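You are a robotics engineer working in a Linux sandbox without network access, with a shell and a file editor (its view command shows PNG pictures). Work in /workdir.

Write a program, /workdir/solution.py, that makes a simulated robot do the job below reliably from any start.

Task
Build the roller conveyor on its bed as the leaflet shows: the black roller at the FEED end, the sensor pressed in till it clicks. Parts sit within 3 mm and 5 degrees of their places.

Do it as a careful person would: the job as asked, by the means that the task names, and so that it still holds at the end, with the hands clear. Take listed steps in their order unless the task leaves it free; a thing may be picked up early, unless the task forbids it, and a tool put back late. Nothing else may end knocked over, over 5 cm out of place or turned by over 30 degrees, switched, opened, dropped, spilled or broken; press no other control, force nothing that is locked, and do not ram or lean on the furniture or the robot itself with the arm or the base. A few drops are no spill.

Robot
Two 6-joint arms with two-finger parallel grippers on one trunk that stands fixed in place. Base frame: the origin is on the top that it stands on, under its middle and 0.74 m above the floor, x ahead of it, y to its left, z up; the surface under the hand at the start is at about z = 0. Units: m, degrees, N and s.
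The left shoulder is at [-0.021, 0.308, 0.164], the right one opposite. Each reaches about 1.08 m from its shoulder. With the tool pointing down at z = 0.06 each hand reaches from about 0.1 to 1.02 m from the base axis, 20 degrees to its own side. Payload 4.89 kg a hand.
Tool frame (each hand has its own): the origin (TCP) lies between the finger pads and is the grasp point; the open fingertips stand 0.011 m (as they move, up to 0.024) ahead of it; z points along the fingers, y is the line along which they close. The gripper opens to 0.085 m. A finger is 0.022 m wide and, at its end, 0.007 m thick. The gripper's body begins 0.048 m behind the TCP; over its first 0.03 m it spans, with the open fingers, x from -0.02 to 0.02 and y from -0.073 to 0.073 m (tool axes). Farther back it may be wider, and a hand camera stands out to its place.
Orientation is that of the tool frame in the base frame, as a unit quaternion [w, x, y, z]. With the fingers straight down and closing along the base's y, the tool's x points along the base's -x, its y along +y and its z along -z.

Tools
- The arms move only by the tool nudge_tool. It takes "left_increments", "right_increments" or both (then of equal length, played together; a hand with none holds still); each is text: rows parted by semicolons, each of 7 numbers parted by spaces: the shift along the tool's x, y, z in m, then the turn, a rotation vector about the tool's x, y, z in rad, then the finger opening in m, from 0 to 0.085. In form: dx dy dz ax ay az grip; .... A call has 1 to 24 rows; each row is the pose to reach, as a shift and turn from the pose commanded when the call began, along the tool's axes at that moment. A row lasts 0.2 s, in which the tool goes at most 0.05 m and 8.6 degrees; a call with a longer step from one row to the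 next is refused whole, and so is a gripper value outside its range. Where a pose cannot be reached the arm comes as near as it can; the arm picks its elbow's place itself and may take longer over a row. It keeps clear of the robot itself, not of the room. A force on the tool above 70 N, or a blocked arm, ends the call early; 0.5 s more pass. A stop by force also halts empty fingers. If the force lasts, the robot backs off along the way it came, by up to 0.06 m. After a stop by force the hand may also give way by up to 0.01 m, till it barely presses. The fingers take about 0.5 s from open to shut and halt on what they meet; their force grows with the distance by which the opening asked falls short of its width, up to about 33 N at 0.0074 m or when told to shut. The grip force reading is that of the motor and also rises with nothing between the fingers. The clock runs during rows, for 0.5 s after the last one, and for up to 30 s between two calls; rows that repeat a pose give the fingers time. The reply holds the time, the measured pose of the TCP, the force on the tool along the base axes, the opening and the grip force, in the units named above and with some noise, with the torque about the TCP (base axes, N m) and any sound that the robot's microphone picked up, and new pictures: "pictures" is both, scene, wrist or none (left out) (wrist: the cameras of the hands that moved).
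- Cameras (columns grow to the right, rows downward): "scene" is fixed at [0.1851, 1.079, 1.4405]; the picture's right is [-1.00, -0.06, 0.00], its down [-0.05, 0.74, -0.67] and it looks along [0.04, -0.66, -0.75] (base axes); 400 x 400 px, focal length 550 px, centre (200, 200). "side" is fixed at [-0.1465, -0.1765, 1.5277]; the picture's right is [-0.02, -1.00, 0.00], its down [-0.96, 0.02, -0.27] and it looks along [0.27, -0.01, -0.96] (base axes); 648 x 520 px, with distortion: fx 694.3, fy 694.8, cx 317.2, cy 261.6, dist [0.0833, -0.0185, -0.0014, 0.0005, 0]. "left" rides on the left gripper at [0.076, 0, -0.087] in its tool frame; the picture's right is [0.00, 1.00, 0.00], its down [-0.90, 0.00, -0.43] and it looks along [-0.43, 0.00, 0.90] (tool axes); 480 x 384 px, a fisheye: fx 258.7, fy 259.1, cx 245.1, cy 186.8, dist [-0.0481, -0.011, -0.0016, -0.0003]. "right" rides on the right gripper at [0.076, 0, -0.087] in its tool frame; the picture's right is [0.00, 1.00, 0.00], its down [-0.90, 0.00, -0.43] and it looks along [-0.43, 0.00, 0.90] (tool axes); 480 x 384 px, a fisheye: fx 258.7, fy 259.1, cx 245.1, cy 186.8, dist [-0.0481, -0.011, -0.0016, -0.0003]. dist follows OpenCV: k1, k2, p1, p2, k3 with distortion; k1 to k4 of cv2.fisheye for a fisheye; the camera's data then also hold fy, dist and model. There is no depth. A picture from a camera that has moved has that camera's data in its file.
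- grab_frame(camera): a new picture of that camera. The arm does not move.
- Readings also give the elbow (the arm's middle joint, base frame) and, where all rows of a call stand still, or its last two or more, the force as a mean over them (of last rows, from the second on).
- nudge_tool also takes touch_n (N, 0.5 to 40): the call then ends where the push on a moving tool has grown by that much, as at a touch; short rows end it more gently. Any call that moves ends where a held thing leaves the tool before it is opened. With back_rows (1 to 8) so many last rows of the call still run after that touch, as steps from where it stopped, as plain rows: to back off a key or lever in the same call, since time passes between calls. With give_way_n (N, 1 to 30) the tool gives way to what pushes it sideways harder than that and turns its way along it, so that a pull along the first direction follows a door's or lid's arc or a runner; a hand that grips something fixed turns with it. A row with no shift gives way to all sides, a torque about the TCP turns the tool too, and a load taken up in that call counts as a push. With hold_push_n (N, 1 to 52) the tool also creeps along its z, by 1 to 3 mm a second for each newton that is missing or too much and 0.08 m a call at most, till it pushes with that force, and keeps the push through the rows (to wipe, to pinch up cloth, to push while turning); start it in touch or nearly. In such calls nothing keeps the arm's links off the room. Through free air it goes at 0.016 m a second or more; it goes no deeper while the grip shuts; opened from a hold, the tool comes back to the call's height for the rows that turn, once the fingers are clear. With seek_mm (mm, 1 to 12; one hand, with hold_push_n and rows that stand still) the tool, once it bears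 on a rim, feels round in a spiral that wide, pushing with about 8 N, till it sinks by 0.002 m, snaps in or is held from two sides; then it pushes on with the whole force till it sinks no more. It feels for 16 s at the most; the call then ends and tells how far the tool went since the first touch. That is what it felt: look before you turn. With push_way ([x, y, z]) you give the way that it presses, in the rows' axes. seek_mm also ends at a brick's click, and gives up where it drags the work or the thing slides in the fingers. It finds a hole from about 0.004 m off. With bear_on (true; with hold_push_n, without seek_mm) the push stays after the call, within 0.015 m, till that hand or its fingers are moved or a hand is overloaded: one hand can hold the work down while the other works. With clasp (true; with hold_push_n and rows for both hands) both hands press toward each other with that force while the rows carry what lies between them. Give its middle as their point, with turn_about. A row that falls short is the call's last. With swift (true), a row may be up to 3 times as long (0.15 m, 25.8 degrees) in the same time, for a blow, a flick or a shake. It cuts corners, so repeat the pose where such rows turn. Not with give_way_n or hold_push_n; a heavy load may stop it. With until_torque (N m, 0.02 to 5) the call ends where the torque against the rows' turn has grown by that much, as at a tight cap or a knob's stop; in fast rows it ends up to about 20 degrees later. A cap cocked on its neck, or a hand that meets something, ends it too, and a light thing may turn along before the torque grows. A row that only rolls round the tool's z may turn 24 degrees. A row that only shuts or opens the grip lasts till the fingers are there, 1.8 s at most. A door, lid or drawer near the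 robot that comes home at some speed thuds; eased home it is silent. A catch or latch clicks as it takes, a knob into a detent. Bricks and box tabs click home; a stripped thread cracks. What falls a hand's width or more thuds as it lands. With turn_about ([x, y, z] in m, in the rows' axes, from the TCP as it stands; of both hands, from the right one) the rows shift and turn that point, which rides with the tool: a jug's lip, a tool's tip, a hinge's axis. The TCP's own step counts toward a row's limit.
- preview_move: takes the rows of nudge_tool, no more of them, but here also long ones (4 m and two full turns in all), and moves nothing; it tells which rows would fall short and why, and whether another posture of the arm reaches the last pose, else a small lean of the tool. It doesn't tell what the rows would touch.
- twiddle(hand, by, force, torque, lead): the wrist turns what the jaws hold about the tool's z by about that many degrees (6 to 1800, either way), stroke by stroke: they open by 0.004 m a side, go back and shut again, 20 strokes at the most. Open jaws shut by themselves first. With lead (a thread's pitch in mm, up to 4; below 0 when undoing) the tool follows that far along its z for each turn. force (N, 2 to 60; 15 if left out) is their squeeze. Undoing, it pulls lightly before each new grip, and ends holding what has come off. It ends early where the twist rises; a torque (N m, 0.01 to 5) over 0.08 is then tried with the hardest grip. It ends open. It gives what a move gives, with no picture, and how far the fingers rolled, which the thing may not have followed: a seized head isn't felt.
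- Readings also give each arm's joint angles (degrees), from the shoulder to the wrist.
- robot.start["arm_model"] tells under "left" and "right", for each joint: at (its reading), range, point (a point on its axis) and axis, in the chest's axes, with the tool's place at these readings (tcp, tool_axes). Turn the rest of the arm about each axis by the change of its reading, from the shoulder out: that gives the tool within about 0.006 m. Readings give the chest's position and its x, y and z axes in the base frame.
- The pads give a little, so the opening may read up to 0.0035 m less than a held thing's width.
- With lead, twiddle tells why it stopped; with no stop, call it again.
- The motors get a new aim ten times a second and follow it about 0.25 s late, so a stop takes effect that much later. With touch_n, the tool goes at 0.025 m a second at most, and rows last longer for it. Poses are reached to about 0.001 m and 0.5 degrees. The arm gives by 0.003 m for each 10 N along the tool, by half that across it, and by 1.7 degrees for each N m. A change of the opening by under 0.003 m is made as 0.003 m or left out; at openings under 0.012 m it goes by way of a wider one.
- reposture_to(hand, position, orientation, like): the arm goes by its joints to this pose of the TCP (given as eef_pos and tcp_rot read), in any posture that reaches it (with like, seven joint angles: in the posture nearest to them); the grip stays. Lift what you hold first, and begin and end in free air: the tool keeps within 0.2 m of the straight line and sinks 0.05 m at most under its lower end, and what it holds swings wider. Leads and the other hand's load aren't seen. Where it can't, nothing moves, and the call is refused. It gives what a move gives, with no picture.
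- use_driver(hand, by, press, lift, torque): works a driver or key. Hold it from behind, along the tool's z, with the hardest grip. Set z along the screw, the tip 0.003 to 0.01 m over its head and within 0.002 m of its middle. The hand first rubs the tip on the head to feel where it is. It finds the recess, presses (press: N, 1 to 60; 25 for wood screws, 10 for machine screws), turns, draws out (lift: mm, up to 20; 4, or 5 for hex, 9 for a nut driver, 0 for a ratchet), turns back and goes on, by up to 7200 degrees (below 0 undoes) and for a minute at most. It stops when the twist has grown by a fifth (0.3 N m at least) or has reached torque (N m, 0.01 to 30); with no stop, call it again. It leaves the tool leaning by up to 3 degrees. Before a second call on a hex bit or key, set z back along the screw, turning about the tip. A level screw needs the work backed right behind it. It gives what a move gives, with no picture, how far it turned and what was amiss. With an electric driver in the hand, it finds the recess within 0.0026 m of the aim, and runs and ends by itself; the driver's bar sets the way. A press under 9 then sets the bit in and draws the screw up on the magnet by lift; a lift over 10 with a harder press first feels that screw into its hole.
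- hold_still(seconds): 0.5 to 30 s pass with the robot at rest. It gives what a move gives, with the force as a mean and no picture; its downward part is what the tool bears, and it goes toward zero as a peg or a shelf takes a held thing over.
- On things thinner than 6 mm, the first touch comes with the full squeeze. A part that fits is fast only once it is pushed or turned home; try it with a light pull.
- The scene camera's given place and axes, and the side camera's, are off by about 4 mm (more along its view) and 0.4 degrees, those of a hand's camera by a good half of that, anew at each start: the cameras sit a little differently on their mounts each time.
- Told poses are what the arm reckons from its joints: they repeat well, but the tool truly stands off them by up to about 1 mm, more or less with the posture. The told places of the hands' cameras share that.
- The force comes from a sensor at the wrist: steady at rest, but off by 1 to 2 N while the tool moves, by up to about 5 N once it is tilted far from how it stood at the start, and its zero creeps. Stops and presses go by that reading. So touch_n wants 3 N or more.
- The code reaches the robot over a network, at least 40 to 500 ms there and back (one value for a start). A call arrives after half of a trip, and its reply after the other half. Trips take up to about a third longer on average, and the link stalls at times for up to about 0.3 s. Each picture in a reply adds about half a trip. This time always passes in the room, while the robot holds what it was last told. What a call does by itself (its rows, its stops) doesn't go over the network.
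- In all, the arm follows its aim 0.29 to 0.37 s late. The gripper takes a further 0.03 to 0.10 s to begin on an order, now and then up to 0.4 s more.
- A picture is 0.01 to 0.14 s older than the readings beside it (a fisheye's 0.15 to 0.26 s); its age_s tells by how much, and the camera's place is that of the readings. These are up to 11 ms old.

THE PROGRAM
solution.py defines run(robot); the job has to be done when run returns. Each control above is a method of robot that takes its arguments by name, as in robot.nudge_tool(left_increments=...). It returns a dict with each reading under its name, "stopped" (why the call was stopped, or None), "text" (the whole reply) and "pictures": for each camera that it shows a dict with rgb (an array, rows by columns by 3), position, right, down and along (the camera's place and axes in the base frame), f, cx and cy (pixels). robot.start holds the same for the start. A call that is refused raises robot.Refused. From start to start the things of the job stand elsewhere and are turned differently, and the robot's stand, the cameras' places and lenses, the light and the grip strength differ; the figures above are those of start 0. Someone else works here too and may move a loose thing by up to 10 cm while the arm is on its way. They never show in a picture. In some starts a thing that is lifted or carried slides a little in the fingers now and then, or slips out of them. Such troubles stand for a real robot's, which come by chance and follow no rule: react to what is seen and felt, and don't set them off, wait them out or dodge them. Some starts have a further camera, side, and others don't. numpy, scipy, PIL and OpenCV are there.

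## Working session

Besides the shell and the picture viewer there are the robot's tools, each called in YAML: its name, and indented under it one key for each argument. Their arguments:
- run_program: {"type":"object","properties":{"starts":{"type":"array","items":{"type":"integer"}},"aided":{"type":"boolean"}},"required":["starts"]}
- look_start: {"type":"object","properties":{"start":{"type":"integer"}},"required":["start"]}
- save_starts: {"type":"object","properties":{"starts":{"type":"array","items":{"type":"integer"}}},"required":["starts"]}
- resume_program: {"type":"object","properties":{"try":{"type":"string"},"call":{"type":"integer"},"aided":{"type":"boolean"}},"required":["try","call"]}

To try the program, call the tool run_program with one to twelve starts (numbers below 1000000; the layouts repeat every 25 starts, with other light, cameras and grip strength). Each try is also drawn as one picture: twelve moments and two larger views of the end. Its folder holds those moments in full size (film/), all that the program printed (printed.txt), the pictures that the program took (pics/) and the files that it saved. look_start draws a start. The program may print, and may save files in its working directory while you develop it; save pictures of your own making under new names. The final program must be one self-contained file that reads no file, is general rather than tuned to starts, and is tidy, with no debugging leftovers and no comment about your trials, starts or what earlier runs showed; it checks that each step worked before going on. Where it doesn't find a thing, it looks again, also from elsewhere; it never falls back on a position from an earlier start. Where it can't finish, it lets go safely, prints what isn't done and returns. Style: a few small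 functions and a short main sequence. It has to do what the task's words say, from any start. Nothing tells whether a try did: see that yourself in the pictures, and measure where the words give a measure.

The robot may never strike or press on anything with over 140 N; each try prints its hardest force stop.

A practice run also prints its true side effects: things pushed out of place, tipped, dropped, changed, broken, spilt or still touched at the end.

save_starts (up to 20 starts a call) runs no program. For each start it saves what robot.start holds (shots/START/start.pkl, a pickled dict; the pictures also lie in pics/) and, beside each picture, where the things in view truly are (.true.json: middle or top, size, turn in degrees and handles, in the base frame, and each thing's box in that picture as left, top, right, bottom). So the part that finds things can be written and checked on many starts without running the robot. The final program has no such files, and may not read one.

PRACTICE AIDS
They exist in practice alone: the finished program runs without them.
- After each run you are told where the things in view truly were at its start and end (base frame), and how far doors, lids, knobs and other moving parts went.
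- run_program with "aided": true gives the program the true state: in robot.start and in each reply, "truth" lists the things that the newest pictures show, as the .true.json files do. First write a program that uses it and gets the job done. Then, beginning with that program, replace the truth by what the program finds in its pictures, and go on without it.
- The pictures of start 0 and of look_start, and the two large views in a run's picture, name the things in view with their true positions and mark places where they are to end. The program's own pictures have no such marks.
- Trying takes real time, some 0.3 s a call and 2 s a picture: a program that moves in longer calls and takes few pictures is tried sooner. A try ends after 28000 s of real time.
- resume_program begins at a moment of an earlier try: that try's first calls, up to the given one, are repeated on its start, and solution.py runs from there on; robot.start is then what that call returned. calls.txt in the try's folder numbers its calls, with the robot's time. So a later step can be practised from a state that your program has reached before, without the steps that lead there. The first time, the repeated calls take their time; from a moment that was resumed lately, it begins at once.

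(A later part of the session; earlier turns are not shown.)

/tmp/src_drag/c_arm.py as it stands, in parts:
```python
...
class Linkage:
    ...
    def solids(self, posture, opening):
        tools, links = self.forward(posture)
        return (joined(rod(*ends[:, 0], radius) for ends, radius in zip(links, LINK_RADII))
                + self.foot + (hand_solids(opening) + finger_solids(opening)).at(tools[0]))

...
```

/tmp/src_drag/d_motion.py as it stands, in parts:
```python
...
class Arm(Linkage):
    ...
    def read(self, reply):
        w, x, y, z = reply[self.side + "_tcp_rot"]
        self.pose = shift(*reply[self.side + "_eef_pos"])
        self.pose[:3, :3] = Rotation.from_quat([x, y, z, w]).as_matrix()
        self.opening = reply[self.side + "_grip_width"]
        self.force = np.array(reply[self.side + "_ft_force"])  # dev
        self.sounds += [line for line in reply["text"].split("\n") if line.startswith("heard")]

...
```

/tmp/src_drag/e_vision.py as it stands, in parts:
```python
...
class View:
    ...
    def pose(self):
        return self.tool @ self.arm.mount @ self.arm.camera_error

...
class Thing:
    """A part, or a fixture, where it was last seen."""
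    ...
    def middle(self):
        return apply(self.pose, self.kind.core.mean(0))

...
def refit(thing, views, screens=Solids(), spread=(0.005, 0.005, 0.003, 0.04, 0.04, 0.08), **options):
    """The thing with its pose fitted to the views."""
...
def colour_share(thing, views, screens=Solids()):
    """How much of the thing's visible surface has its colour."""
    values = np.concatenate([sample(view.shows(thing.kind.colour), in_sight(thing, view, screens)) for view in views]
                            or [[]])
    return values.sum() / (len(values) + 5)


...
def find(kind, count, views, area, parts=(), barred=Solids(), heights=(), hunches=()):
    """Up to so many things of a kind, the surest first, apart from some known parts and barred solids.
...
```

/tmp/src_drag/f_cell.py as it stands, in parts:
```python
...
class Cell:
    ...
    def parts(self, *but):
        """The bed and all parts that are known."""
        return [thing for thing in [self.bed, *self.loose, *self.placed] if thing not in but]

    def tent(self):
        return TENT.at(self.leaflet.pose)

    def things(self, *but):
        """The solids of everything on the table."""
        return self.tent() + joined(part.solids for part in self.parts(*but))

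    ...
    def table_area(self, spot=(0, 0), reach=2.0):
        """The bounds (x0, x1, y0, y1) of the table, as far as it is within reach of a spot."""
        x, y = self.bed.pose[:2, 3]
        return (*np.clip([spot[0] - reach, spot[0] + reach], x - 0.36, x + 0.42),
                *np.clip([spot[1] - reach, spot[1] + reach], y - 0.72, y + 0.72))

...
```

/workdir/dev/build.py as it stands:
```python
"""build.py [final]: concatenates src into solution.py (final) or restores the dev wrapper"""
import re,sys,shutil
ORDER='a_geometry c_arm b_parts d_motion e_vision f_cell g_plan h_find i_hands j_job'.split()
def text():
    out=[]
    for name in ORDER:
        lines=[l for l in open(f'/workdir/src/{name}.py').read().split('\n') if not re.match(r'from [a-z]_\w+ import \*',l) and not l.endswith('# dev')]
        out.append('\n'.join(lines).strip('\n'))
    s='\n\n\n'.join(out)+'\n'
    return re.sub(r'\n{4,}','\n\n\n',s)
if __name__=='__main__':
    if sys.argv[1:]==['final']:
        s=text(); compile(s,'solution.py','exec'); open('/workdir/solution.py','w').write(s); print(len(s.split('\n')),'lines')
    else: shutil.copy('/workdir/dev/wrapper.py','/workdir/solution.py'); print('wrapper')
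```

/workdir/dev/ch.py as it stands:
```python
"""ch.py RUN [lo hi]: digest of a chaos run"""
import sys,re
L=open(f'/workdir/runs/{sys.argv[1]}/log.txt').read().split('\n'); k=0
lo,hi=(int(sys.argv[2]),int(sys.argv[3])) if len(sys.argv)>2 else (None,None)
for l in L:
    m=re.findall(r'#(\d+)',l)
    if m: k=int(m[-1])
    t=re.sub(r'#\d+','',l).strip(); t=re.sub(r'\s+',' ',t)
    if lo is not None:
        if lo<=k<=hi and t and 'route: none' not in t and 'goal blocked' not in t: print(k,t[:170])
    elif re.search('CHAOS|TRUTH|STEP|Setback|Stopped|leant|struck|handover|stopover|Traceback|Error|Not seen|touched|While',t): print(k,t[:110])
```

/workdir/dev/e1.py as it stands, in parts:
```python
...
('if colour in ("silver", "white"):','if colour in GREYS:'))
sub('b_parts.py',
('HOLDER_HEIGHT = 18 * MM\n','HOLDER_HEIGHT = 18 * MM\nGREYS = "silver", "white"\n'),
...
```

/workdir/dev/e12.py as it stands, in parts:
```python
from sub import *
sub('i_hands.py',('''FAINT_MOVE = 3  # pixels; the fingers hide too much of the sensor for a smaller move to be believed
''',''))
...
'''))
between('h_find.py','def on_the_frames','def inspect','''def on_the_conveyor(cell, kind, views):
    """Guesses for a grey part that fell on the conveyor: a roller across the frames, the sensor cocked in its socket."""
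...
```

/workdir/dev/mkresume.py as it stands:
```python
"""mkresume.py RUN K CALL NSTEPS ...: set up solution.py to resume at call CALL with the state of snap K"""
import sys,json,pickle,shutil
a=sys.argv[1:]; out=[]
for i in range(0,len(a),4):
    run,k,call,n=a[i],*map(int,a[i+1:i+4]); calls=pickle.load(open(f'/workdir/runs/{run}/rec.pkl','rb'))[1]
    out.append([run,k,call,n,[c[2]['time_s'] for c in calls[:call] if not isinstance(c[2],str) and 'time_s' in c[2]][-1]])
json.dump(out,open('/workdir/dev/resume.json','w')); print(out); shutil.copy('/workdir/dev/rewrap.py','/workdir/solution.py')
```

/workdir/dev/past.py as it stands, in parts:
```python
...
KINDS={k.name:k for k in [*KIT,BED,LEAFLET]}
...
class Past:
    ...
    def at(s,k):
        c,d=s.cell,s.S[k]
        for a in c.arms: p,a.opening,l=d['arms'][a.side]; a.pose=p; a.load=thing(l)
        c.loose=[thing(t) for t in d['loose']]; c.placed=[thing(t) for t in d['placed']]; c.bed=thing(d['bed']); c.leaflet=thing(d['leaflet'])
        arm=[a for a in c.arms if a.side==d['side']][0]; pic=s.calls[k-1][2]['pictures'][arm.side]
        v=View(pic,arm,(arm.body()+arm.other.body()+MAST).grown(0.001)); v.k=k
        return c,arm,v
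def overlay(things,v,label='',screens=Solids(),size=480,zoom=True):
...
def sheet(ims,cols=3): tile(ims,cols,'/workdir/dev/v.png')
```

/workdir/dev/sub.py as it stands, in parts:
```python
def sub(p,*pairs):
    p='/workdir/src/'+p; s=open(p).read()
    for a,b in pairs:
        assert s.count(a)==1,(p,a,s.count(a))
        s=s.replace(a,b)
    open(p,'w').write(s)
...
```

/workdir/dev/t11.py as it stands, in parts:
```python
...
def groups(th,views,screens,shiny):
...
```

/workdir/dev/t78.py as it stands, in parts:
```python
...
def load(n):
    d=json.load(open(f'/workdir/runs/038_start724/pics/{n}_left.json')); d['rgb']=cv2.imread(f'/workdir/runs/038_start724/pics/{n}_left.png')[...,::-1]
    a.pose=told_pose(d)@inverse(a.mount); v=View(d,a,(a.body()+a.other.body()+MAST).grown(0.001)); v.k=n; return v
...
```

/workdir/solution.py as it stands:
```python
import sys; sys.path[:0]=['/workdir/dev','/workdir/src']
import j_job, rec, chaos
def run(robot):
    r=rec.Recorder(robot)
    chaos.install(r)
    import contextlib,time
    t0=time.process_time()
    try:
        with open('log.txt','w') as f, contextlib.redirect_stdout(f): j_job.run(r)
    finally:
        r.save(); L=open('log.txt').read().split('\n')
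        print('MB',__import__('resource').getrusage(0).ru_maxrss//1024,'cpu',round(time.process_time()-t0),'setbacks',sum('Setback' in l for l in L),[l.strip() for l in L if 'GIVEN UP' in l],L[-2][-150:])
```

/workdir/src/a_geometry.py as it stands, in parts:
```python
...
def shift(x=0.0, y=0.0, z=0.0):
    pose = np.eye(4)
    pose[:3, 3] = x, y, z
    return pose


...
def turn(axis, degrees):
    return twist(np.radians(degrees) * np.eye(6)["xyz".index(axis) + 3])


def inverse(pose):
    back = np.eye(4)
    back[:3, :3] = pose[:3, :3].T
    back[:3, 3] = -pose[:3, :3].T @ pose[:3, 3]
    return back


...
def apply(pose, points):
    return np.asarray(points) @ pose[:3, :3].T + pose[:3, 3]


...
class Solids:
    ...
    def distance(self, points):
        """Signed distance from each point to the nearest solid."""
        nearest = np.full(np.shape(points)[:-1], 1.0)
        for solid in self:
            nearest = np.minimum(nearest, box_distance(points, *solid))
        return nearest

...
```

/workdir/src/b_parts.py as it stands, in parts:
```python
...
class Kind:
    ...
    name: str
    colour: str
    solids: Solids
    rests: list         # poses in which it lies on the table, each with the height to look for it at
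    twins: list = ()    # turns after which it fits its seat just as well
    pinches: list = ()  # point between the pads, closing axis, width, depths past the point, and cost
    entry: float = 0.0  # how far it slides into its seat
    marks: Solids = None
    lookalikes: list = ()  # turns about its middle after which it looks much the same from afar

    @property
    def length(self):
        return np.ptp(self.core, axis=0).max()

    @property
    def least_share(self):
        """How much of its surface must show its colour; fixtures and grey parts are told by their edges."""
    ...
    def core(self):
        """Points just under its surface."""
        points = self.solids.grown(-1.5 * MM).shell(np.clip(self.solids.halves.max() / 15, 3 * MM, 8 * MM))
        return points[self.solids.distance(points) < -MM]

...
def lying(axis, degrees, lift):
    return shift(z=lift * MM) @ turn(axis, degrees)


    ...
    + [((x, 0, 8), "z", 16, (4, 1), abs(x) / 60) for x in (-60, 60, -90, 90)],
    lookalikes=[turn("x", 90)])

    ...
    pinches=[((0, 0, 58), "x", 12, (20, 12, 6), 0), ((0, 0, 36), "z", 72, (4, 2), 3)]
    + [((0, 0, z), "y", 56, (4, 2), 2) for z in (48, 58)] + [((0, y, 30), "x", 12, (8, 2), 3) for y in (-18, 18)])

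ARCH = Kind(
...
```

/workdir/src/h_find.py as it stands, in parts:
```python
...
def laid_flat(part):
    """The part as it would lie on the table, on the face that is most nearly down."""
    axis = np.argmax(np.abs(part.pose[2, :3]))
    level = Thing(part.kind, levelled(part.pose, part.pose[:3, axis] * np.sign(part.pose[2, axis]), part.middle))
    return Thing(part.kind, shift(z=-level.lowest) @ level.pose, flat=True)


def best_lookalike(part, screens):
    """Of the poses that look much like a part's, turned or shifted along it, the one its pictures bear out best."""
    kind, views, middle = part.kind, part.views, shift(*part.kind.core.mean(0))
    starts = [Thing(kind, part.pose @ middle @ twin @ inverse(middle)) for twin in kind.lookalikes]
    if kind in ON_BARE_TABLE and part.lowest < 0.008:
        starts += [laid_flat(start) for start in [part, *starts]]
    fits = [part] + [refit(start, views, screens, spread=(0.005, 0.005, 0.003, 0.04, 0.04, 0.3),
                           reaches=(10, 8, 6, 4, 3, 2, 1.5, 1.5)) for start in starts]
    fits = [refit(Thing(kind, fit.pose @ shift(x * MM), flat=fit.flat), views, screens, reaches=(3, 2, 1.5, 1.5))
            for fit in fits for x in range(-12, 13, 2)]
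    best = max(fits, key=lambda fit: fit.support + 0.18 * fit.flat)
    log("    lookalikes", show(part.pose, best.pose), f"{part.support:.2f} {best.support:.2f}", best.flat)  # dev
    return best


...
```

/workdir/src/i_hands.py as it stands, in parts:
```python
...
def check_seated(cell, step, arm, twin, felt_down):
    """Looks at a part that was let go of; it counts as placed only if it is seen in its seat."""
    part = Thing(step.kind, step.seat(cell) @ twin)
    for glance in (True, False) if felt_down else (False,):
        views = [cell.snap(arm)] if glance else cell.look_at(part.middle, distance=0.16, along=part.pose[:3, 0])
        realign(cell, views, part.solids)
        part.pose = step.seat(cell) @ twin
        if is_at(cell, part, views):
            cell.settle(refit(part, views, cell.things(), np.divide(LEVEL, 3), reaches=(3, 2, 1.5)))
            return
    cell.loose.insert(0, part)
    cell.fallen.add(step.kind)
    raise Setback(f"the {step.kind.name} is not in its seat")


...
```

```bash
cd /workdir/dev && cat > t83.py <<'EOF'
"""rail looks: support of the upright and the lying flat fits"""
from past import *
import re,io,contextlib,glob,h_find
out=[]; ims=[]
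for run in sys.argv[1:]:
    P=Past(run); txt=open(f'/workdir/runs/{run}/log.txt').read()
    for m in re.finditer(r'#(\d+) +#(\d+) +look guide rail [^\n]*?\[\(\[([^\]]*)\][^\n]*\n *lookalikes ([^\n]*)\n',txt):
        views=[P.at(int(k))[2] for k in m.groups()[:2]]; c=P.cell; spot=np.array(eval(m.group(3)))
        guess=min([t for t in c.loose if t.kind is RAIL],key=lambda t:np.linalg.norm(t.middle-spot),default=None)
        f=find(RAIL,1,views,c.table_area(spot,0.2),c.parts(guess),c.tent())
        if not f or f[0].lowest>0.008: continue
        part=f[0]; screens=c.things(guess); middle=shift(*RAIL.core.mean(0)); row={}
        for start in [part,Thing(RAIL,part.pose@middle@turn('x',90)@inverse(middle))]:
            s=laid_flat(start); fit=refit(s,views,screens,spread=(0.005,0.005,0.003,0.04,0.04,0.3),reaches=(10,8,6,4,3,2,1.5,1.5))
            fit=max((refit(Thing(RAIL,fit.pose@shift(x*MM),flat=True),views,screens,reaches=(3,2,1.5,1.5)) for x in range(-12,13,2)),key=lambda f:f.support)
            row['up' if abs(fit.pose[2,2])>0.7 else 'side']=fit
        d={k:(round(float(f.support),2),int(f.evidence),round(float(colour_share(f,views,screens)),2)) for k,f in sorted(row.items())}
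        print(run[4:],m.group(1),'up' if abs(part.pose[2,2])>0.7 else 'side',d,flush=True)
        if row['side'].support>row['up'].support: ims+=[overlay([row[k]],v,k,size=400) for k,v in (('up',views[0]),('up',views[1]),('side',views[0]))]
if ims: sheet(ims[:9],3)
EOF
python t83.py 043_start805 044_start807 044_start808 043_start800 044_start813 043_start801 044_start811 2>&1 | tail -30
```

```text
start805 290 up {'side': (0.7, 279, 0.87), 'up': (0.7, 529, 0.99)}
start805 300 up {'side': (0.61, 202, 0.83), 'up': (0.74, 502, 0.99)}
start805 327 up {'side': (0.57, 214, 0.89), 'up': (0.79, 483, 0.99)}
start807 274 up {'side': (0.68, 292, 0.97), 'up': (0.68, 556, 0.99)}
start807 289 up {'side': (0.47, 162, 0.84), 'up': (0.77, 625, 0.99)}
start807 327 up {'side': (0.66, 287, 0.97), 'up': (0.74, 571, 0.99)}
start808 328 up {'side': (0.47, 3, 0.86), 'up': (0.74, 523, 0.99)}
start808 354 up {'side': (0.44, 189, 0.85), 'up': (0.85, 673, 0.99)}
start808 371 up {'side': (0.44, 2, 0.88), 'up': (0.76, 628, 0.99)}
start808 398 up {'side': (0.7, 317, 0.87), 'up': (0.75, 674, 0.99)}
start800 295 up {'side': (0.43, 108, 0.9), 'up': (0.69, 548, 0.99)}
start800 315 side {'side': (0.94, 659, 0.99), 'up': (0.37, 74, 0.99)}
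start800 360 up {'side': (0.64, 341, 0.87), 'up': (0.76, 705, 0.99)}
start813 292 up {'side': (0.45, 49, 0.83), 'up': (0.78, 555, 0.99)}
start813 322 up {'side': (0.46, 159, 0.82), 'up': (0.78, 646, 0.99)}
start813 338 up {'side': (0.58, 197, 0.81), 'up': (0.74, 595, 0.98)}
start801 270 up {'side': (0.51, -15, 0.79), 'up': (0.82, 616, 0.99)}
start801 302 up {'side': (0.43, 126, 0.89), 'up': (0.8, 503, 0.99)}
start811 282 up {'side': (0.51, 77, 0.87), 'up': (0.77, 626, 0.99)}
start811 317 up {'side': (0.73, 360, 0.83), 'up': (0.84, 718, 0.99)}
```

```bash
cd /workdir && python - <<'EOF'
import sys; sys.path.insert(0,'/workdir/dev')
from sub import *
sub('h_find.py',('''    fits = [refit(Thing(kind, fit.pose @ shift(x * MM), flat=fit.flat), views, screens, reaches=(3, 2, 1.5, 1.5))
            for fit in fits for x in range(-12, 13, 2)]
    best = max(fits, key=lambda fit: fit.support + 0.18 * fit.flat)
''','''    fits = [max((refit(Thing(kind, fit.pose @ shift(x * MM), flat=fit.flat), views, screens, reaches=(3, 2, 1.5, 1.5))
                 for x in range(-12, 13, 2)), key=lambda slid: slid.support) for fit in fits]
    most = max(abs(fit.evidence) for fit in fits) + 30
    best = max(fits, key=lambda fit: fit.support + 0.18 * fit.flat + 0.4 * fit.evidence / most)
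    best_lookalike.fits = fits  # dev
'''))
EOF
cd dev && cat > t84.py <<'EOF'
"""rail and sensor looks: old and new choice among lookalikes"""
from past import *
import re,io,contextlib,glob,h_find
n=0
for run in sys.argv[1:]:
    try: P=Past(run); txt=open(f'/workdir/runs/{run}/log.txt').read()
    except Exception as e: continue
    for m in re.finditer(r'#(\d+) +#(\d+) +look (guide rail|sensor) \[[^\n]*?\[\(\[([^\]]*)\][^\n]*\n *lookalikes ([^\n]*)\n',txt):
        kind=KINDS[m.group(3)]; views=[P.at(int(k))[2] for k in m.groups()[:2]]; c=P.cell; spot=np.array(eval(m.group(4)))
        guess=min([t for t in c.loose if t.kind is kind],key=lambda t:np.linalg.norm(t.middle-spot),default=None)
        f=find(kind,1,views,c.table_area(spot,0.1),c.parts(guess),c.tent(),[spot[2]-0.01] if spot[2]>0.016 else [])
        if not f: continue
        with contextlib.redirect_stdout(io.StringIO()): new=best_lookalike(f[0],c.things(guess))
        old=max(h_find.best_lookalike.fits,key=lambda f:f.support+0.18*f.flat); n+=1
        d=new.solids.distance(apply(old.pose,kind.core)).max()+0.0015
        if d>0.0012: print(run,m.group(1),kind.name,*[f'{t.support:.2f} {t.evidence:.0f} {t.flat} z{t.middle[2]*1000:.0f} up{abs(t.pose[2,2]):.2f} |' for t in (old,new)],f'{d*1000:.1f}',flush=True)
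print(n,'looks')
EOF
R=$(ls ../runs/0{28,29,33,34,36,39,43,44}*/states.pkl | cut -d/ -f3); A=$(echo "$R" | sed -n '1~2p'); B=$(echo "$R" | sed -n '2~2p'); (timeout 570 python t84.py $A > /tmp/a.txt 2>&1 & timeout 570 python t84.py $B > /tmp/b.txt 2>&1; wait); cat /tmp/a.txt /tmp/b.txt
```

```text
028_start204 398 guide rail 0.71 265 True z6 up0.00 | 0.71 531 True z8 up1.00 | 4.2
028_start211 328 guide rail 0.51 295 False z79 up0.20 | 0.44 357 False z79 up0.98 | 10.1
028_start218 282 guide rail 0.37 -46 True z6 up0.00 | 0.35 292 True z8 up1.00 | 9.0
028_start218 414 sensor 0.81 125 True z10 up0.00 | 0.89 204 False z12 up0.03 | 2.1
028_start220 285 guide rail 0.65 320 True z8 up1.00 | 0.74 565 False z10 up1.00 | 2.7
028_start220 397 guide rail 0.42 248 True z8 up1.00 | 0.51 432 False z9 up0.06 | 8.8
033_start401 412 sensor 0.45 65 True z8 up0.00 | 0.63 106 False z10 up1.00 | 7.1
034_start510 404 sensor 0.87 137 True z14 up0.00 | 0.96 193 False z12 up0.01 | 2.3
036_start609 470 guide rail 0.56 115 True z6 up0.00 | 0.53 252 True z8 up1.00 | 14.3
043_start801 270 guide rail 0.35 -28 True z6 up0.00 | 0.34 302 True z8 up1.00 | 20.5
044_start807 274 guide rail 0.68 302 True z6 up0.00 | 0.68 565 True z8 up1.00 | 3.6
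80 looks
028_start219 368 guide rail 0.73 524 True z8 up1.00 | 0.86 668 False z10 up1.00 | 3.0
033_start424 374 guide rail 0.56 257 False z73 up0.09 | 0.53 449 False z76 up1.00 | 7.7
036_start601 282 guide rail 0.37 -29 True z6 up0.00 | 0.37 290 True z8 up1.00 | 15.6
036_start605 346 guide rail 0.52 181 True z6 up0.00 | 0.39 289 True z8 up1.00 | 4.5
036_start620 395 sensor 0.55 135 True z12 up0.00 | 0.68 182 False z13 up0.01 | 1.6
044_start812 280 guide rail 0.68 474 True z8 up1.00 | 0.79 629 False z10 up1.00 | 2.8
044_start812 307 guide rail 0.74 553 True z8 up1.00 | 0.87 678 False z10 up1.00 | 1.8
82 looks
```

```bash
cd /workdir && python - <<'EOF'
import sys; sys.path.insert(0,'/workdir/dev')
from sub import *
sub('h_find.py',('''    fits = [max((refit(Thing(kind, fit.pose @ shift(x * MM), flat=fit.flat), views, screens, reaches=(3, 2, 1.5, 1.5))
                 for x in range(-12, 13, 2)), key=lambda slid: slid.support) for fit in fits]
''','''    fits = [best_along(fit, screens) for fit in fits]
'''),('0.18 * fit.flat','0.28 * fit.flat'),
('''def best_lookalike(''','''def best_along(part, screens):
    """The best fit among small shifts along a part, which its long edges cannot tell apart."""
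    way = part.pose[:3, 0] * [1, 1, not part.flat] * MM
    starts = (Thing(part.kind, shift(*way * count) @ part.pose, flat=part.flat) for count in range(-12, 13, 2))
    return max((refit(start, part.views, screens, reaches=(3, 2, 1.5, 1.5)) for start in starts),
               key=lambda fit: fit.support)


def best_lookalike('''))
EOF
cd dev; sed -i "s/if d>0.0012: print/if d>0.0012 or kind is SENSOR and spot[2]<0.02 and abs(new.lowest)>0.0015: print/" t84.py
R=$(ls ../runs/0{28,29,33,34,36,39,43,44}*/states.pkl | cut -d/ -f3); A=$(echo "$R" | sed -n '1~2p'); B=$(echo "$R" | sed -n '2~2p'); (timeout 570 python t84.py $A > /tmp/a.txt 2>&1 & timeout 570 python t84.py $B > /tmp/b.txt 2>&1; wait); cat /tmp/a.txt /tmp/b.txt
```

```text
028_start204 398 guide rail 0.71 265 True z6 up0.00 | 0.71 531 True z8 up1.00 | 4.2
028_start211 328 guide rail 0.51 295 False z79 up0.20 | 0.44 357 False z79 up0.98 | 10.1
028_start218 282 guide rail 0.37 -46 True z6 up0.00 | 0.35 292 True z8 up1.00 | 9.0
036_start609 470 guide rail 0.56 115 True z6 up0.00 | 0.53 252 True z8 up1.00 | 14.3
043_start801 270 guide rail 0.35 -28 True z6 up0.00 | 0.34 302 True z8 up1.00 | 20.5
044_start807 274 guide rail 0.68 302 True z6 up0.00 | 0.68 565 True z8 up1.00 | 3.6
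80 looks
033_start424 374 guide rail 0.56 257 False z73 up0.09 | 0.53 449 False z76 up1.00 | 7.7
036_start601 282 guide rail 0.37 -29 True z6 up0.00 | 0.37 290 True z8 up1.00 | 15.6
036_start605 346 guide rail 0.52 181 True z6 up0.00 | 0.39 289 True z8 up1.00 | 4.5
82 looks
```

```bash
cd /workdir && python dev/ch.py 028_start211 329 345 | grep -E "look|grip|Setb|confirm" | cut -c1-120 | head -7; python dev/ch.py 033_start424 375 392 | grep -E "look|grip|Setb|confirm"| cut -c1-120 | head -7; python dev/mkresume.py 044_start810 113 112 1
```

```text
331 look guide rail [0.35 0.051 0.071] 0.19 2 [([0.353, 0.037, 0.076], 0.73), ([0.363, 0.01, 0.026], 0.72)]
331 lookalikes [0.4, -0.0, 0.1, -0.2, 0.1, -0.0] 0.73 0.71 False
337 confirm guide rail support 0.59 share 0.98
337 grip 0.0121 [0.2, 0.1, -0.3, 0.0, 0.0, 0.0] [-0.2 0.2 0.4]
377 look guide rail [ 0.271 -0.02 0.078] 0.19 2 [([0.272, -0.022, 0.077], 0.75)]
377 lookalikes [4.0, -0.3, 0.3, -1.6, -0.2, 0.1] 0.75 0.76 False
381 confirm guide rail support 0.41 share 0.98
381 grip 0.012 [0.4, 0.4, 0.2, -0.2, -0.2, -0.0] [0.6 0.4 1.3]
[['044_start810', 113, 112, 1, 219.8]]
```

resume_program:
  try: "044_start810"
  call: 112

```text
start 810: the program ran to its end; ended at 501 s after 105 calls; force stops 0; side effects: none; picture: runs/045_start810/film.png
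truly, at the start (base frame, m): side frame middle [0.362, -0.308, 0.039], turned -100.0 degrees; guide rail middle [0.139, -0.196, 0.008], turned 111.0 degrees; side frame middle [0.415, -0.317, 0.039], turned -100.0 degrees; guide rail middle [0.295, -0.281, 0.008], turned -89.0 degrees; drive roller middle [0.269, 0.389, 0.018], turned -96.0 degrees; roller middle [0.264, 0.35, 0.018], turned -96.0 degrees; roller middle [0.406, 0.272, 0.012], turned -88.0 degrees; roller middle [0.373, 0.568, 0.012], turned 19.0 degrees; roller middle [0.278, 0.469, 0.018], turned -96.0 degrees; roller middle [0.273, 0.429, 0.018], turned -96.0 degrees; sensor arch middle [0.456, 0.516, 0.058], turned -125.0 degrees; end stop middle [0.438, 0.181, 0.044], turned -2.0 degrees; counting sensor middle [0.533, 0.282, 0.012], turned 86.0 degrees; leaflet middle [0.617, 0.013, 0.133], turned -95.0 degrees; frame rack middle [0.389, -0.312, 0.009], turned -100.0 degrees; conveyor bed middle [0.31, 0.05, 0.012], turned -90.0 degrees
truly, at the end (base frame, m): side frame middle [0.27, 0.05, 0.043], turned 90.0 degrees; guide rail middle [0.139, -0.196, 0.008], turned 111.0 degrees; side frame middle [0.35, 0.05, 0.043], turned -90.0 degrees; guide rail middle [0.295, -0.281, 0.008], turned -89.0 degrees; drive roller middle [0.269, 0.389, 0.018], turned -96.0 degrees; roller middle [0.264, 0.35, 0.018], turned -96.0 degrees; roller middle [0.406, 0.272, 0.012], turned -88.0 degrees; roller middle [0.373, 0.568, 0.012], turned 19.0 degrees; roller middle [0.278, 0.469, 0.018], turned -96.0 degrees; roller middle [0.273, 0.429, 0.018], turned -96.0 degrees; sensor arch middle [0.456, 0.516, 0.058], turned -125.0 degrees; end stop middle [0.438, 0.181, 0.044], turned -2.0 degrees; counting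 sensor middle [0.533, 0.282, 0.012], turned 86.0 degrees; arch stand middle [0.41, 0.415, 0.009], turned 0.0 degrees; frame rack middle [0.389, -0.312, 0.009], turned -100.0 degrees
['Setback: the side frame had to be set aside first.', 'Setback: the side frame slipped out of the fingers.', 'STEP DONE side frame 103']
```

```bash
cd /workdir && python dev/build.py; grep -l -E "leant|struck|blocked \(" runs/0{2[4-9],3,4}*/log.txt runs/03[578]*/calls.txt 2>/dev/null | tr '\n' ' '; echo; cat dev/chaos.py | head -60
```

```text
wrapper
runs/025_start9/log.txt runs/044_start810/log.txt 
"""practice only: in aided runs, drops parts on purpose so that the recovery gets exercised; always caps the calls per step"""
import sys,json,numpy as np
import j_job,d_motion,i_hands,f_cell
from j_job import *
class Budget(Exception): pass
NAMES={'side frame':'side frame','black roller':'drive roller','silver roller':'roller','guide rail':'guide rail','end stop':'end stop','sensor arch':'sensor arch','sensor':'counting sensor'}
def install(r):
    cfg=json.load(open('/workdir/dev/chaos.json')); aided='truth' in r.start
    rng=np.random.default_rng(int(abs(r.start['left_eef_pos'][0])*1e4)+cfg['seed']); S=dict(drops=0,plan=None,first=0,kind=None,seen={})
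    nudge,fetch,persist,snap=Arm.nudge,j_job.fetch,j_job.persist,Cell.snap
    def my_fetch(cell,part,transfer):
        ok=fetch(cell,part,transfer)
        S['plan']=rng.uniform(0,1) if ok and aided and S['drops']<cfg['max'] and rng.random()<cfg['p'].get(part.kind.name,cfg['p']['*']) else None
        return ok
    def my_nudge(arm,poses,**guards):
        if S['plan'] is not None and arm.load and not guards and arm.grip==0 and len(poses)>5:
            k=1+int(S['plan']*(len(poses)-3)); S['plan']=None; S['drops']+=1
            rows=arm.rows(poses[:k+2]); (key,text),=rows.items(); lines=text.split(';')
            lines=[l if i<k else l.rsplit(' ',1)[0]+f' {min(arm.held+0.008,0.085):.4f}' for i,l in enumerate(lines)]
            arm.read(arm.robot.nudge_tool(**{key:';'.join(lines+[lines[-1]]*2)}))
            print('    CHAOS drop',arm.load.kind.name,np.round(apply(arm.pose,arm.load.middle),3))
            return nudge(arm,[arm.pose]*4)
        return nudge(arm,poses,**guards)
    def my_snap(cell,arm):
        if len(r.calls)-S['first']>cfg['budget'] and S['kind'] and not any(a.load for a in cell.arms): raise Budget()
        v=snap(cell,arm); r.states[v.k]['caller']=sys._getframe(1).f_code.co_name
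        if aided and S['kind'] in cell.fallen:
            for t in r.calls[-1][2].get('truth',[]):
                if t['name']==NAMES[S['kind'].name] and all(np.linalg.norm(p.middle-t['centre'])>0.015 for p in cell.placed if p.kind is S['kind']):
                    key=t['name'],tuple(np.round(t['centre'],2))
                    if key not in S['seen'] and not arm.load and not arm.other.load: S['seen'][key]=1; print('    TRUTH',t['name'],t['centre'],t['yaw'],t['tilt'])
        return v
    def my_persist(cell,action,step):
        S.update(drops=0,plan=None,first=len(r.calls),kind=step.kind if action is j_job.install else None)
        try: persist(cell,action,step); print('  STEP DONE',step.kind.name,'calls',len(r.calls)-S['first'],'drops',S['drops'])
        except Budget:
            print('  STEP GIVEN UP',step.kind.name,len(r.calls))
            if step.kind in (FRAME,ARCH,SENSOR) or not aided: raise Setback('dev budget')
            cell.settle(Thing(step.kind,step.seat(cell)))
        finally: S['kind']=None
    Arm.nudge,j_job.fetch,j_job.persist,Cell.snap=my_nudge,my_fetch,my_persist,my_snap
```

```bash
cd /workdir && cat dev/chaos.json; python - <<'EOF'
import json
c=json.load(open('/workdir/dev/chaos.json')); c.update(seed=31,max=1,budget=260,p={'*':0.8,'silver roller':0.15,'black roller':0.4}); json.dump(c,open('/workdir/dev/chaos.json','w'))
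EOF
```

```text
{"seed":0,"max":1,"budget":200,"p":{"*":0.8}}
```

run_program:
  starts: [814,815,816,817,818]
  aided: true

```text
start 814: the program ran to its end; ended at 1459 s after 770 calls; force stops 0; side effects: none; picture: runs/046_start814/film.png
truly, at the start (base frame, m): side frame middle [0.369, -0.268, 0.039], turned -97.0 degrees; guide rail middle [0.194, -0.25, 0.008], turned 102.0 degrees; side frame middle [0.423, -0.275, 0.039], turned -97.0 degrees; guide rail middle [0.261, -0.288, 0.008], turned -95.0 degrees; drive roller middle [0.232, 0.345, 0.018], turned -76.0 degrees; roller middle [0.241, 0.306, 0.018], turned -76.0 degrees; roller middle [0.251, 0.267, 0.018], turned -76.0 degrees; roller middle [0.147, 0.531, 0.012], turned -114.0 degrees; roller middle [0.213, 0.422, 0.018], turned -76.0 degrees; roller middle [0.222, 0.383, 0.018], turned -76.0 degrees; sensor arch middle [0.406, 0.518, 0.058], turned 129.0 degrees; end stop middle [0.367, 0.275, 0.044], turned -17.0 degrees; counting sensor middle [0.439, 0.246, 0.012], turned -70.0 degrees; leaflet middle [0.615, 0.17, 0.133], turned -92.0 degrees; frame rack middle [0.396, -0.272, 0.009], turned -97.0 degrees; conveyor bed middle [0.31, 0.05, 0.012], turned -90.0 degrees
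truly, at the end (base frame, m): side frame middle [0.35, 0.05, 0.043], turned -90.0 degrees; guide rail middle [0.35, 0.051, 0.07], turned 90.0 degrees; side frame middle [0.27, 0.05, 0.043], turned -90.0 degrees; guide rail middle [0.27, 0.051, 0.07], turned -90.0 degrees; drive roller middle [0.31, 0.15, 0.051], turned 90.0 degrees; roller middle [0.311, 0.03, 0.051], turned -90.0 degrees; roller middle [0.311, 0.111, 0.051], turned -90.0 degrees; roller middle [0.31, -0.049, 0.051], turned 90.0 degrees; roller middle [0.309, -0.01, 0.051], turned -90.0 degrees; roller middle [0.311, 0.071, 0.051], turned -90.0 degrees; sensor arch middle [0.31, 0.01, 0.07], turned 90.0 degrees; end stop middle [0.31, -0.096, 0.048], turned 90.0 degrees; counting sensor middle [0.31, 0.01, 0.135], turned -91.0 degrees; arch stand middle [0.413, 0.439, 0.009], turned 16.0 degrees; leaflet middle [0.615, 0.17, 0.133], turned -92.0 degrees; frame rack middle [0.396, -0.272, 0.009], turned -97.0 degrees
MB 458 cpu 204 setbacks 9 [] The conveyor is built; the sensor has clicked.

start 815: the program ran to its end; ended at 1379 s after 699 calls; force stops 0; side effects: none; picture: runs/046_start815/film.png
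truly, at the start (base frame, m): side frame middle [0.377, -0.576, 0.039], turned -82.0 degrees; guide rail middle [0.121, -0.606, 0.008], turned -55.0 degrees; side frame middle [0.43, -0.569, 0.039], turned -82.0 degrees; guide rail middle [0.271, -0.556, 0.008], turned -78.0 degrees; drive roller middle [0.184, 0.049, 0.018], turned -84.0 degrees; roller middle [0.189, 0.009, 0.018], turned -84.0 degrees; roller middle [0.193, -0.031, 0.018], turned -84.0 degrees; roller middle [0.158, 0.256, 0.012], turned -64.0 degrees; roller middle [0.176, 0.128, 0.018], turned -84.0 degrees; roller middle [0.18, 0.088, 0.018], turned -84.0 degrees; sensor arch middle [0.557, -0.01, 0.058], turned 96.0 degrees; end stop middle [0.455, -0.187, 0.044], turned 22.0 degrees; counting sensor middle [0.395, -0.022, 0.012], turned 21.0 degrees; slotted block middle [0.455, -0.187, 0.009], turned 22.0 degrees; arch stand middle [0.41, 0.115, 0.009], turned 0.0 degrees; leaflet middle [0.613, -0.3, 0.133], turned -92.0 degrees
truly, at the end (base frame, m): side frame middle [0.35, -0.25, 0.043], turned -90.0 degrees; guide rail middle [0.27, -0.249, 0.07], turned 90.0 degrees; side frame middle [0.27, -0.25, 0.043], turned 90.0 degrees; guide rail middle [0.35, -0.249, 0.07], turned 90.0 degrees; drive roller middle [0.31, -0.149, 0.051], turned 90.0 degrees; roller middle [0.31, -0.269, 0.051], turned 90.0 degrees; roller middle [0.311, -0.309, 0.051], turned 90.0 degrees; roller middle [0.31, -0.35, 0.051], turned -90.0 degrees; roller middle [0.31, -0.189, 0.051], turned -90.0 degrees; roller middle [0.311, -0.229, 0.051], turned -90.0 degrees; sensor arch middle [0.31, -0.29, 0.07], turned 90.0 degrees; end stop middle [0.31, -0.396, 0.048], turned 90.0 degrees; counting sensor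 middle [0.31, -0.29, 0.135], turned 89.0 degrees; leaflet middle [0.613, -0.3, 0.133], turned -92.0 degrees; frame rack middle [0.427, -0.569, 0.009], turned -81.0 degrees
MB 446 cpu 175 setbacks 9 [] The conveyor is built; the sensor has clicked.

start 816: the program ran to its end; ended at 1570 s after 702 calls; force stops 0; side effects: none; picture: runs/046_start816/film.png
truly, at the start (base frame, m): side frame middle [0.417, -0.317, 0.039], turned -68.0 degrees; guide rail middle [0.064, -0.196, 0.008], turned 65.0 degrees; side frame middle [0.467, -0.297, 0.039], turned -68.0 degrees; guide rail middle [0.26, -0.299, 0.008], turned -76.0 degrees; drive roller middle [0.217, 0.392, 0.018], turned -107.0 degrees; roller middle [0.205, 0.354, 0.018], turned -107.0 degrees; roller middle [0.169, 0.245, 0.012], turned -108.0 degrees; roller middle [0.262, 0.546, 0.016], turned -16.0 degrees; roller middle [0.24, 0.468, 0.018], turned -107.0 degrees; roller middle [0.229, 0.43, 0.018], turned -107.0 degrees; sensor arch middle [0.386, 0.561, 0.062], turned -24.0 degrees; end stop middle [0.455, 0.116, 0.044], turned -16.0 degrees; counting sensor middle [0.446, 0.212, 0.012], turned -172.0 degrees; frame rack middle [0.442, -0.307, 0.009], turned -68.0 degrees; leaflet middle [0.603, 0.114, 0.133], turned -91.0 degrees; slotted block middle [0.455, 0.116, 0.009], turned -16.0 degrees
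truly, at the end (base frame, m): side frame middle [0.35, 0.051, 0.043], turned 90.0 degrees; guide rail middle [0.35, 0.051, 0.07], turned 90.0 degrees; side frame middle [0.27, 0.051, 0.043], turned 90.0 degrees; guide rail middle [0.27, 0.051, 0.07], turned -90.0 degrees; drive roller middle [0.311, 0.151, 0.051], turned 90.0 degrees; roller middle [0.311, 0.11, 0.051], turned -90.0 degrees; roller middle [0.311, -0.05, 0.051], turned -90.0 degrees; roller middle [0.311, -0.01, 0.051], turned 90.0 degrees; roller middle [0.311, 0.03, 0.051], turned -90.0 degrees; roller middle [0.311, 0.07, 0.051], turned 90.0 degrees; sensor arch middle [0.31, 0.01, 0.07], turned -90.0 degrees; end stop middle [0.31, -0.096, 0.048], turned -90.0 degrees; counting sensor middle [0.31, 0.01, 0.135], turned -90.0 degrees; arch stand middle [0.4, 0.454, 0.009], turned 2.0 degrees; frame rack middle [0.442, -0.307, 0.009], turned -68.0 degrees
MB 438 cpu 452 setbacks 9 [] The conveyor is built; the sensor has clicked.

start 817: the program ran to its end; ended at 1207 s after 632 calls; force stops 0; side effects: none; picture: runs/046_start817/film.png
truly, at the start (base frame, m): side frame middle [0.39, -0.297, 0.039], turned -79.0 degrees; guide rail middle [0.151, -0.238, 0.008], turned 137.0 degrees; side frame middle [0.442, -0.287, 0.039], turned -79.0 degrees; guide rail middle [0.292, -0.283, 0.008], turned -100.0 degrees; drive roller middle [0.233, 0.387, 0.018], turned -89.0 degrees; roller middle [0.234, 0.347, 0.018], turned -89.0 degrees; roller middle [0.234, 0.307, 0.018], turned -89.0 degrees; roller middle [0.323, 0.561, 0.012], turned -45.0 degrees; roller middle [0.232, 0.467, 0.018], turned -89.0 degrees; roller middle [0.232, 0.427, 0.018], turned -89.0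 degrees; sensor arch middle [0.584, 0.365, 0.058], turned 82.0 degrees; end stop middle [0.445, 0.13, 0.044], turned 2.0 degrees; counting sensor middle [0.471, 0.274, 0.012], turned 134.0 degrees; leaflet middle [0.604, 0.024, 0.133], turned -91.0 degrees; frame rack middle [0.416, -0.292, 0.009], turned -79.0 degrees; slotted block middle [0.445, 0.13, 0.009], turned 2.0 degrees
truly, at the end (base frame, m): side frame middle [0.27, 0.05, 0.043], turned 90.0 degrees; guide rail middle [0.351, 0.051, 0.07], turned 90.0 degrees; side frame middle [0.35, 0.05, 0.043], turned 90.0 degrees; guide rail middle [0.27, 0.05, 0.07], turned -90.0 degrees; drive roller middle [0.31, 0.15, 0.051], turned 90.0 degrees; roller middle [0.311, -0.05, 0.051], turned -90.0 degrees; roller middle [0.31, 0.071, 0.051], turned -90.0 degrees; roller middle [0.311, -0.01, 0.051], turned -90.0 degrees; roller middle [0.311, 0.111, 0.051], turned -90.0 degrees; roller middle [0.309, 0.031, 0.051], turned 90.0 degrees; sensor arch middle [0.31, 0.01, 0.07], turned 90.0 degrees; end stop middle [0.311, -0.094, 0.06], turned -90.0 degrees; counting sensor middle [0.31, 0.01, 0.135], turned -90.0 degrees; arch stand middle [0.41, 0.415, 0.009], turned 0.0 degrees; frame rack middle [0.416, -0.292, 0.009], turned -79.0 degrees
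MB 444 cpu 153 setbacks 7 [] The conveyor is built; the sensor has clicked.

start 818: the program ran to its end; ended at 1154 s after 652 calls; force stops 0; side effects: none; picture: runs/046_start818/film.png
truly, at the start (base frame, m): side frame middle [0.358, -0.25, 0.039], turned -90.0 degrees; guide rail middle [0.083, -0.199, 0.008], turned -93.0 degrees; side frame middle [0.412, -0.25, 0.039], turned -90.0 degrees; guide rail middle [0.281, -0.24, 0.008], turned 89.0 degrees; drive roller middle [0.275, 0.415, 0.018], turned -82.0 degrees; roller middle [0.281, 0.376, 0.018], turned -82.0 degrees; roller middle [0.286, 0.336, 0.018], turned -82.0 degrees; roller middle [0.198, 0.605, 0.012], turned 150.0 degrees; roller middle [0.263, 0.495, 0.018], turned -82.0 degrees; roller middle [0.269, 0.455, 0.018], turned -82.0 degrees; sensor arch middle [0.522, 0.439, 0.062], turned -30.0 degrees; end stop middle [0.465, 0.226, 0.044], turned 11.0 degrees; counting sensor middle [0.393, 0.38, 0.012], turned 143.0 degrees; leaflet middle [0.619, 0.122, 0.133], turned -93.0 degrees; conveyor bed middle [0.31, 0.1, 0.012], turned -90.0 degrees; slotted block middle [0.465, 0.226, 0.009], turned 11.0 degrees
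truly, at the end (base frame, m): side frame middle [0.352, 0.1, 0.043], turned -89.0 degrees; guide rail middle [0.352, 0.1, 0.07], turned -89.0 degrees; side frame middle [0.272, 0.1, 0.043], turned -89.0 degrees; guide rail middle [0.273, 0.099, 0.07], turned 91.0 degrees; drive roller middle [0.311, 0.2, 0.051], turned 91.0 degrees; roller middle [0.314, 0.04, 0.051], turned 91.0 degrees; roller middle [0.312, 0.16, 0.051], turned 91.0 degrees; roller middle [0.314, 0.001, 0.051], turned 91.0 degrees; roller middle [0.312, 0.12, 0.051], turned -89.0 degrees; roller middle [0.313, 0.08, 0.051], turned -89.0 degrees; sensor arch middle [0.313, 0.06, 0.07], turned 91.0 degrees; end stop middle [0.314, -0.046, 0.048], turned 91.0 degrees; counting sensor middle [0.313, 0.06, 0.135], turned -89.0 degrees; arch stand middle [0.49, 0.471, 0.009], turned 14.0 degrees; frame rack middle [0.385, -0.25, 0.009], turned -90.0 degrees
MB 432 cpu 148 setbacks 7 [] The conveyor is built; the sensor has clicked.
```

```bash
cd /workdir && grep -n "" runs/046_start817/log.txt | sed 's/ *#\([0-9]*\)/ #\1/g' | awk '/^[0-9]*:end stop/{f=1} /^[0-9]*:sensor arch/{f=0} f' | cut -d: -f2- | cut -c1-170; grep "placed end stop" runs/046_start817/log.txt | tail -3
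```

```text
end stop
 #442 #445    look end stop [0.445 0.13  0.045] 0.13 2 [([0.445, 0.13, 0.043], 0.96)]
    lookalikes [0.0, 0.0, -0.0, 0.0, -0.0, 0.0] 0.96 0.96 False
  left lean 0 0.034 0.034 0.3 [-0.    -0.     0.063]
 #449    hover [-0.4, -1.2, 1.3, -0.2, -0.1, 0.4] support 0.90
    confirm end stop support 0.90 share 1.00
    grip 0.0121 [-0.1, 0.6, -0.5, -0.1, 0.0, 0.0] [0.5 0.2 1. ]
 #454    in hand [-0.4, 0.1, -0.2, 0.1, -0.3, 0.1] support 1.00 evidence 54 views 1
    CHAOS drop end stop [ 0.325 -0.079  0.181]
Setback: the end stop slipped out of the fingers.
 #464    TRUTH end stop [0.483, -0.08, 0.036] -7.0 180
 #467    look end stop [ 0.325 -0.079  0.057] 0.13 2 [([0.486, -0.09, 0.027], 0.63)]
 #470 #473    look end stop [ 0.486 -0.09   0.027] 0.13 2 [([0.483, -0.08, 0.039], 0.52)]
    lookalikes [-0.1, 0.2, -1.0, 0.5, 0.1, 0.0] 0.52 0.54 False
  right lean 1 0.034 0.034 0.3 [-0.    -0.     0.071]
 #477    hover [-0.8, -2.0, -1.9, -0.3, 0.7, -0.1] support 0.28
    confirm end stop support 0.28 share 0.97
    grip 0.0121 [-0.6, -0.7, -0.5, 0.2, 0.0, -0.1] [0.3 0.2 0.8]
 #482    in hand [-1.0, -0.0, 20.5, 0.2, -0.5, -0.0] support 0.94 evidence 84 views 1
 #485    in hand [0.2, 0.1, -0.5, -0.1, 0.4, 0.0] support 0.79 evidence 57 views 1
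 #488    in hand [3.2, -0.0, -8.4, 0.2, -1.1, -0.0] support 0.54 evidence 106 views 2
    bed [0.5, 0.8, 0.0, -0.0, -0.0, -0.0] 0.82
    lowered [-0.1 -0.2  0.1] [0.3 0.5 0.4]
 #497    TRUTH end stop [0.311, -0.094, 0.06] -90.0 180
    bed [0.1, 0.0, 0.1, -0.0, 0.0, 0.0] 0.81
    placed end stop [0.1, 0.0, 0.0, -0.0, 0.1, -0.1] 0.3 support 0.90
  STEP DONE end stop calls 60 drops 1
    placed end stop [0.1, 0.0, 0.0, -0.0, 0.1, -0.1] 0.3 support 0.90
    placed end stop [-1.0, -1.0, -5.2, -0.4, 0.9, -0.2] 5.6 support 0.80
    placed end stop [1.2, -0.5, 2.4, 0.6, -2.4, -0.7] 3.4 support 0.57
```

```bash
cd /workdir && python - <<'EOF'
import sys; sys.path.insert(0,'/workdir/dev')
from sub import *
sub('h_find.py',('''    kind, views, middle = part.kind, part.views, shift(*part.kind.core.mean(0))
    starts = [Thing(kind, part.pose @ middle @ twin @ inverse(middle)) for twin in kind.lookalikes]
''','''    kind, views = part.kind, part.views
    starts = [Thing(kind, part.pose @ other) for other in kind.lookalikes]
'''))
sub('b_parts.py',('# turns about its middle after which it looks much the same from afar','# poses, in its own axes, in which it looks much the same from afar'),
('    lookalikes=[turn("x", 90)])','    lookalikes=[shift(0, 8 * MM, 8 * MM) @ turn("x", 90)])'),
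('''for y in (-18, 18)])
''','''for y in (-18, 18)],
    lookalikes=[lying("x", 180, lift) for lift in (72, 88)])
'''))
EOF
cd dev && sed -e 's/(guide rail|sensor)/(end stop)/' -e "s/spot\[2\]-0.01\] if spot\[2\]>0.016 else \[\]/0,0.013]/" -e "s/old=max(h_find.best_lookalike.fits,key=lambda f:f.support+0.18\*f.flat)/old=h_find.best_lookalike.fits[0]; margins.append(round(old.support-max(t.support for t in h_find.best_lookalike.fits[1:]),2))/" -e "s/^n=0/n=0; margins=[]/" -e "s/print(n,'looks')/print(n,'looks',sorted(map(float,margins)))/" t84.py > t85.py
R=$(ls ../runs/0{25,28,29,33,34,36,43,44,46}*/states.pkl | cut -d/ -f3); A=$(echo "$R" | sed -n '1~2p'); B=$(echo "$R" | sed -n '2~2p'); (timeout 570 python t85.py $A > /tmp/a.txt 2>&1 & timeout 570 python t85.py $B > /tmp/b.txt 2>&1; wait); cat /tmp/a.txt /tmp/b.txt; cd ..; python dev/mkresume.py 046_start817 467 466 1
```

```text
30 looks [0.07, 0.17, 0.18, 0.2, 0.2, 0.22, 0.25, 0.25, 0.26, 0.26, 0.27, 0.27, 0.28, 0.29, 0.31, 0.33, 0.35, 0.36, 0.36, 0.36, 0.36, 0.4, 0.41, 0.41, 0.42, 0.42, 0.44, 0.46, 0.46, 0.47]
046_start817 470 end stop 0.57 157 False z37 up1.00 | 0.86 270 False z37 up1.00 | 9.1
30 looks [-0.29, 0.22, 0.23, 0.23, 0.25, 0.25, 0.27, 0.28, 0.29, 0.29, 0.29, 0.31, 0.33, 0.34, 0.34, 0.36, 0.37, 0.4, 0.41, 0.42, 0.42, 0.42, 0.43, 0.43, 0.44, 0.46, 0.47, 0.48, 0.51, 0.52]
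[['046_start817', 467, 466, 1, 888.7]]
```

```bash
cd /workdir && python - <<'EOF'
import sys; sys.path.insert(0,'/workdir/dev')
from sub import *
sub('i_hands.py',('''    for glance in (True, False) if felt_down else (False,):''','''    for glance in (True, False) if felt_down and step.kind not in cell.fallen else (False,):'''))
EOF
python - <<'EOF'
import re
L=[re.sub(r' *#(\d+)',r' #\1',l.rstrip()) for l in open('/workdir/runs/046_start818/log.txt')]
for i,l in enumerate(L):
    m=re.search(r'bed \[([^\]]*)\]',l)
    if m and max(abs(float(x)) for x in m.group(1).split(',')[:2])>1.5: print('\n'.join(x[:150] for x in L[max(i-16,0):i+1])); print('---')
EOF
```

```text
(no output)
```

resume_program:
  try: "046_start817"
  call: 466

```text
start 817: the program ran to its end; ended at 1145 s after 96 calls; force stops 0; side effects: none; picture: runs/047_start817/film.png
truly, at the start (base frame, m): side frame middle [0.39, -0.297, 0.039], turned -79.0 degrees; guide rail middle [0.151, -0.238, 0.008], turned 137.0 degrees; side frame middle [0.442, -0.287, 0.039], turned -79.0 degrees; guide rail middle [0.292, -0.283, 0.008], turned -100.0 degrees; drive roller middle [0.233, 0.387, 0.018], turned -89.0 degrees; roller middle [0.234, 0.347, 0.018], turned -89.0 degrees; roller middle [0.234, 0.307, 0.018], turned -89.0 degrees; roller middle [0.323, 0.561, 0.012], turned -45.0 degrees; roller middle [0.232, 0.467, 0.018], turned -89.0 degrees; roller middle [0.232, 0.427, 0.018], turned -89.0 degrees; sensor arch middle [0.584, 0.365, 0.058], turned 82.0 degrees; end stop middle [0.445, 0.13, 0.044], turned 2.0 degrees; counting sensor middle [0.471, 0.274, 0.012], turned 134.0 degrees; leaflet middle [0.604, 0.024, 0.133], turned -91.0 degrees; frame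 rack middle [0.416, -0.292, 0.009], turned -79.0 degrees; slotted block middle [0.445, 0.13, 0.009], turned 2.0 degrees
truly, at the end (base frame, m): side frame middle [0.27, 0.05, 0.043], turned 90.0 degrees; guide rail middle [0.351, 0.051, 0.07], turned 90.0 degrees; side frame middle [0.35, 0.05, 0.043], turned 90.0 degrees; guide rail middle [0.27, 0.05, 0.07], turned -90.0 degrees; drive roller middle [0.31, 0.15, 0.051], turned 90.0 degrees; roller middle [0.311, -0.05, 0.051], turned -90.0 degrees; roller middle [0.31, 0.071, 0.051], turned -90.0 degrees; roller middle [0.311, -0.01, 0.051], turned -90.0 degrees; roller middle [0.311, 0.111, 0.051], turned -90.0 degrees; roller middle [0.309, 0.031, 0.051], turned 90.0 degrees; sensor arch middle [0.584, 0.365, 0.058], turned 82.0 degrees; end stop middle [0.31, -0.096, 0.048], turned 90.0 degrees; counting sensor middle [0.471, 0.274, 0.012], turned 134.0 degrees; arch stand middle [0.41, 0.415, 0.009], turned 0.0 degrees; frame rack middle [0.416, -0.292, 0.009], turned -79.0 degrees
['Setback: the fingers did not get hold of the end stop.', 'Setback: the end stop had to be set aside first.', 'STEP DONE end stop 94']
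```

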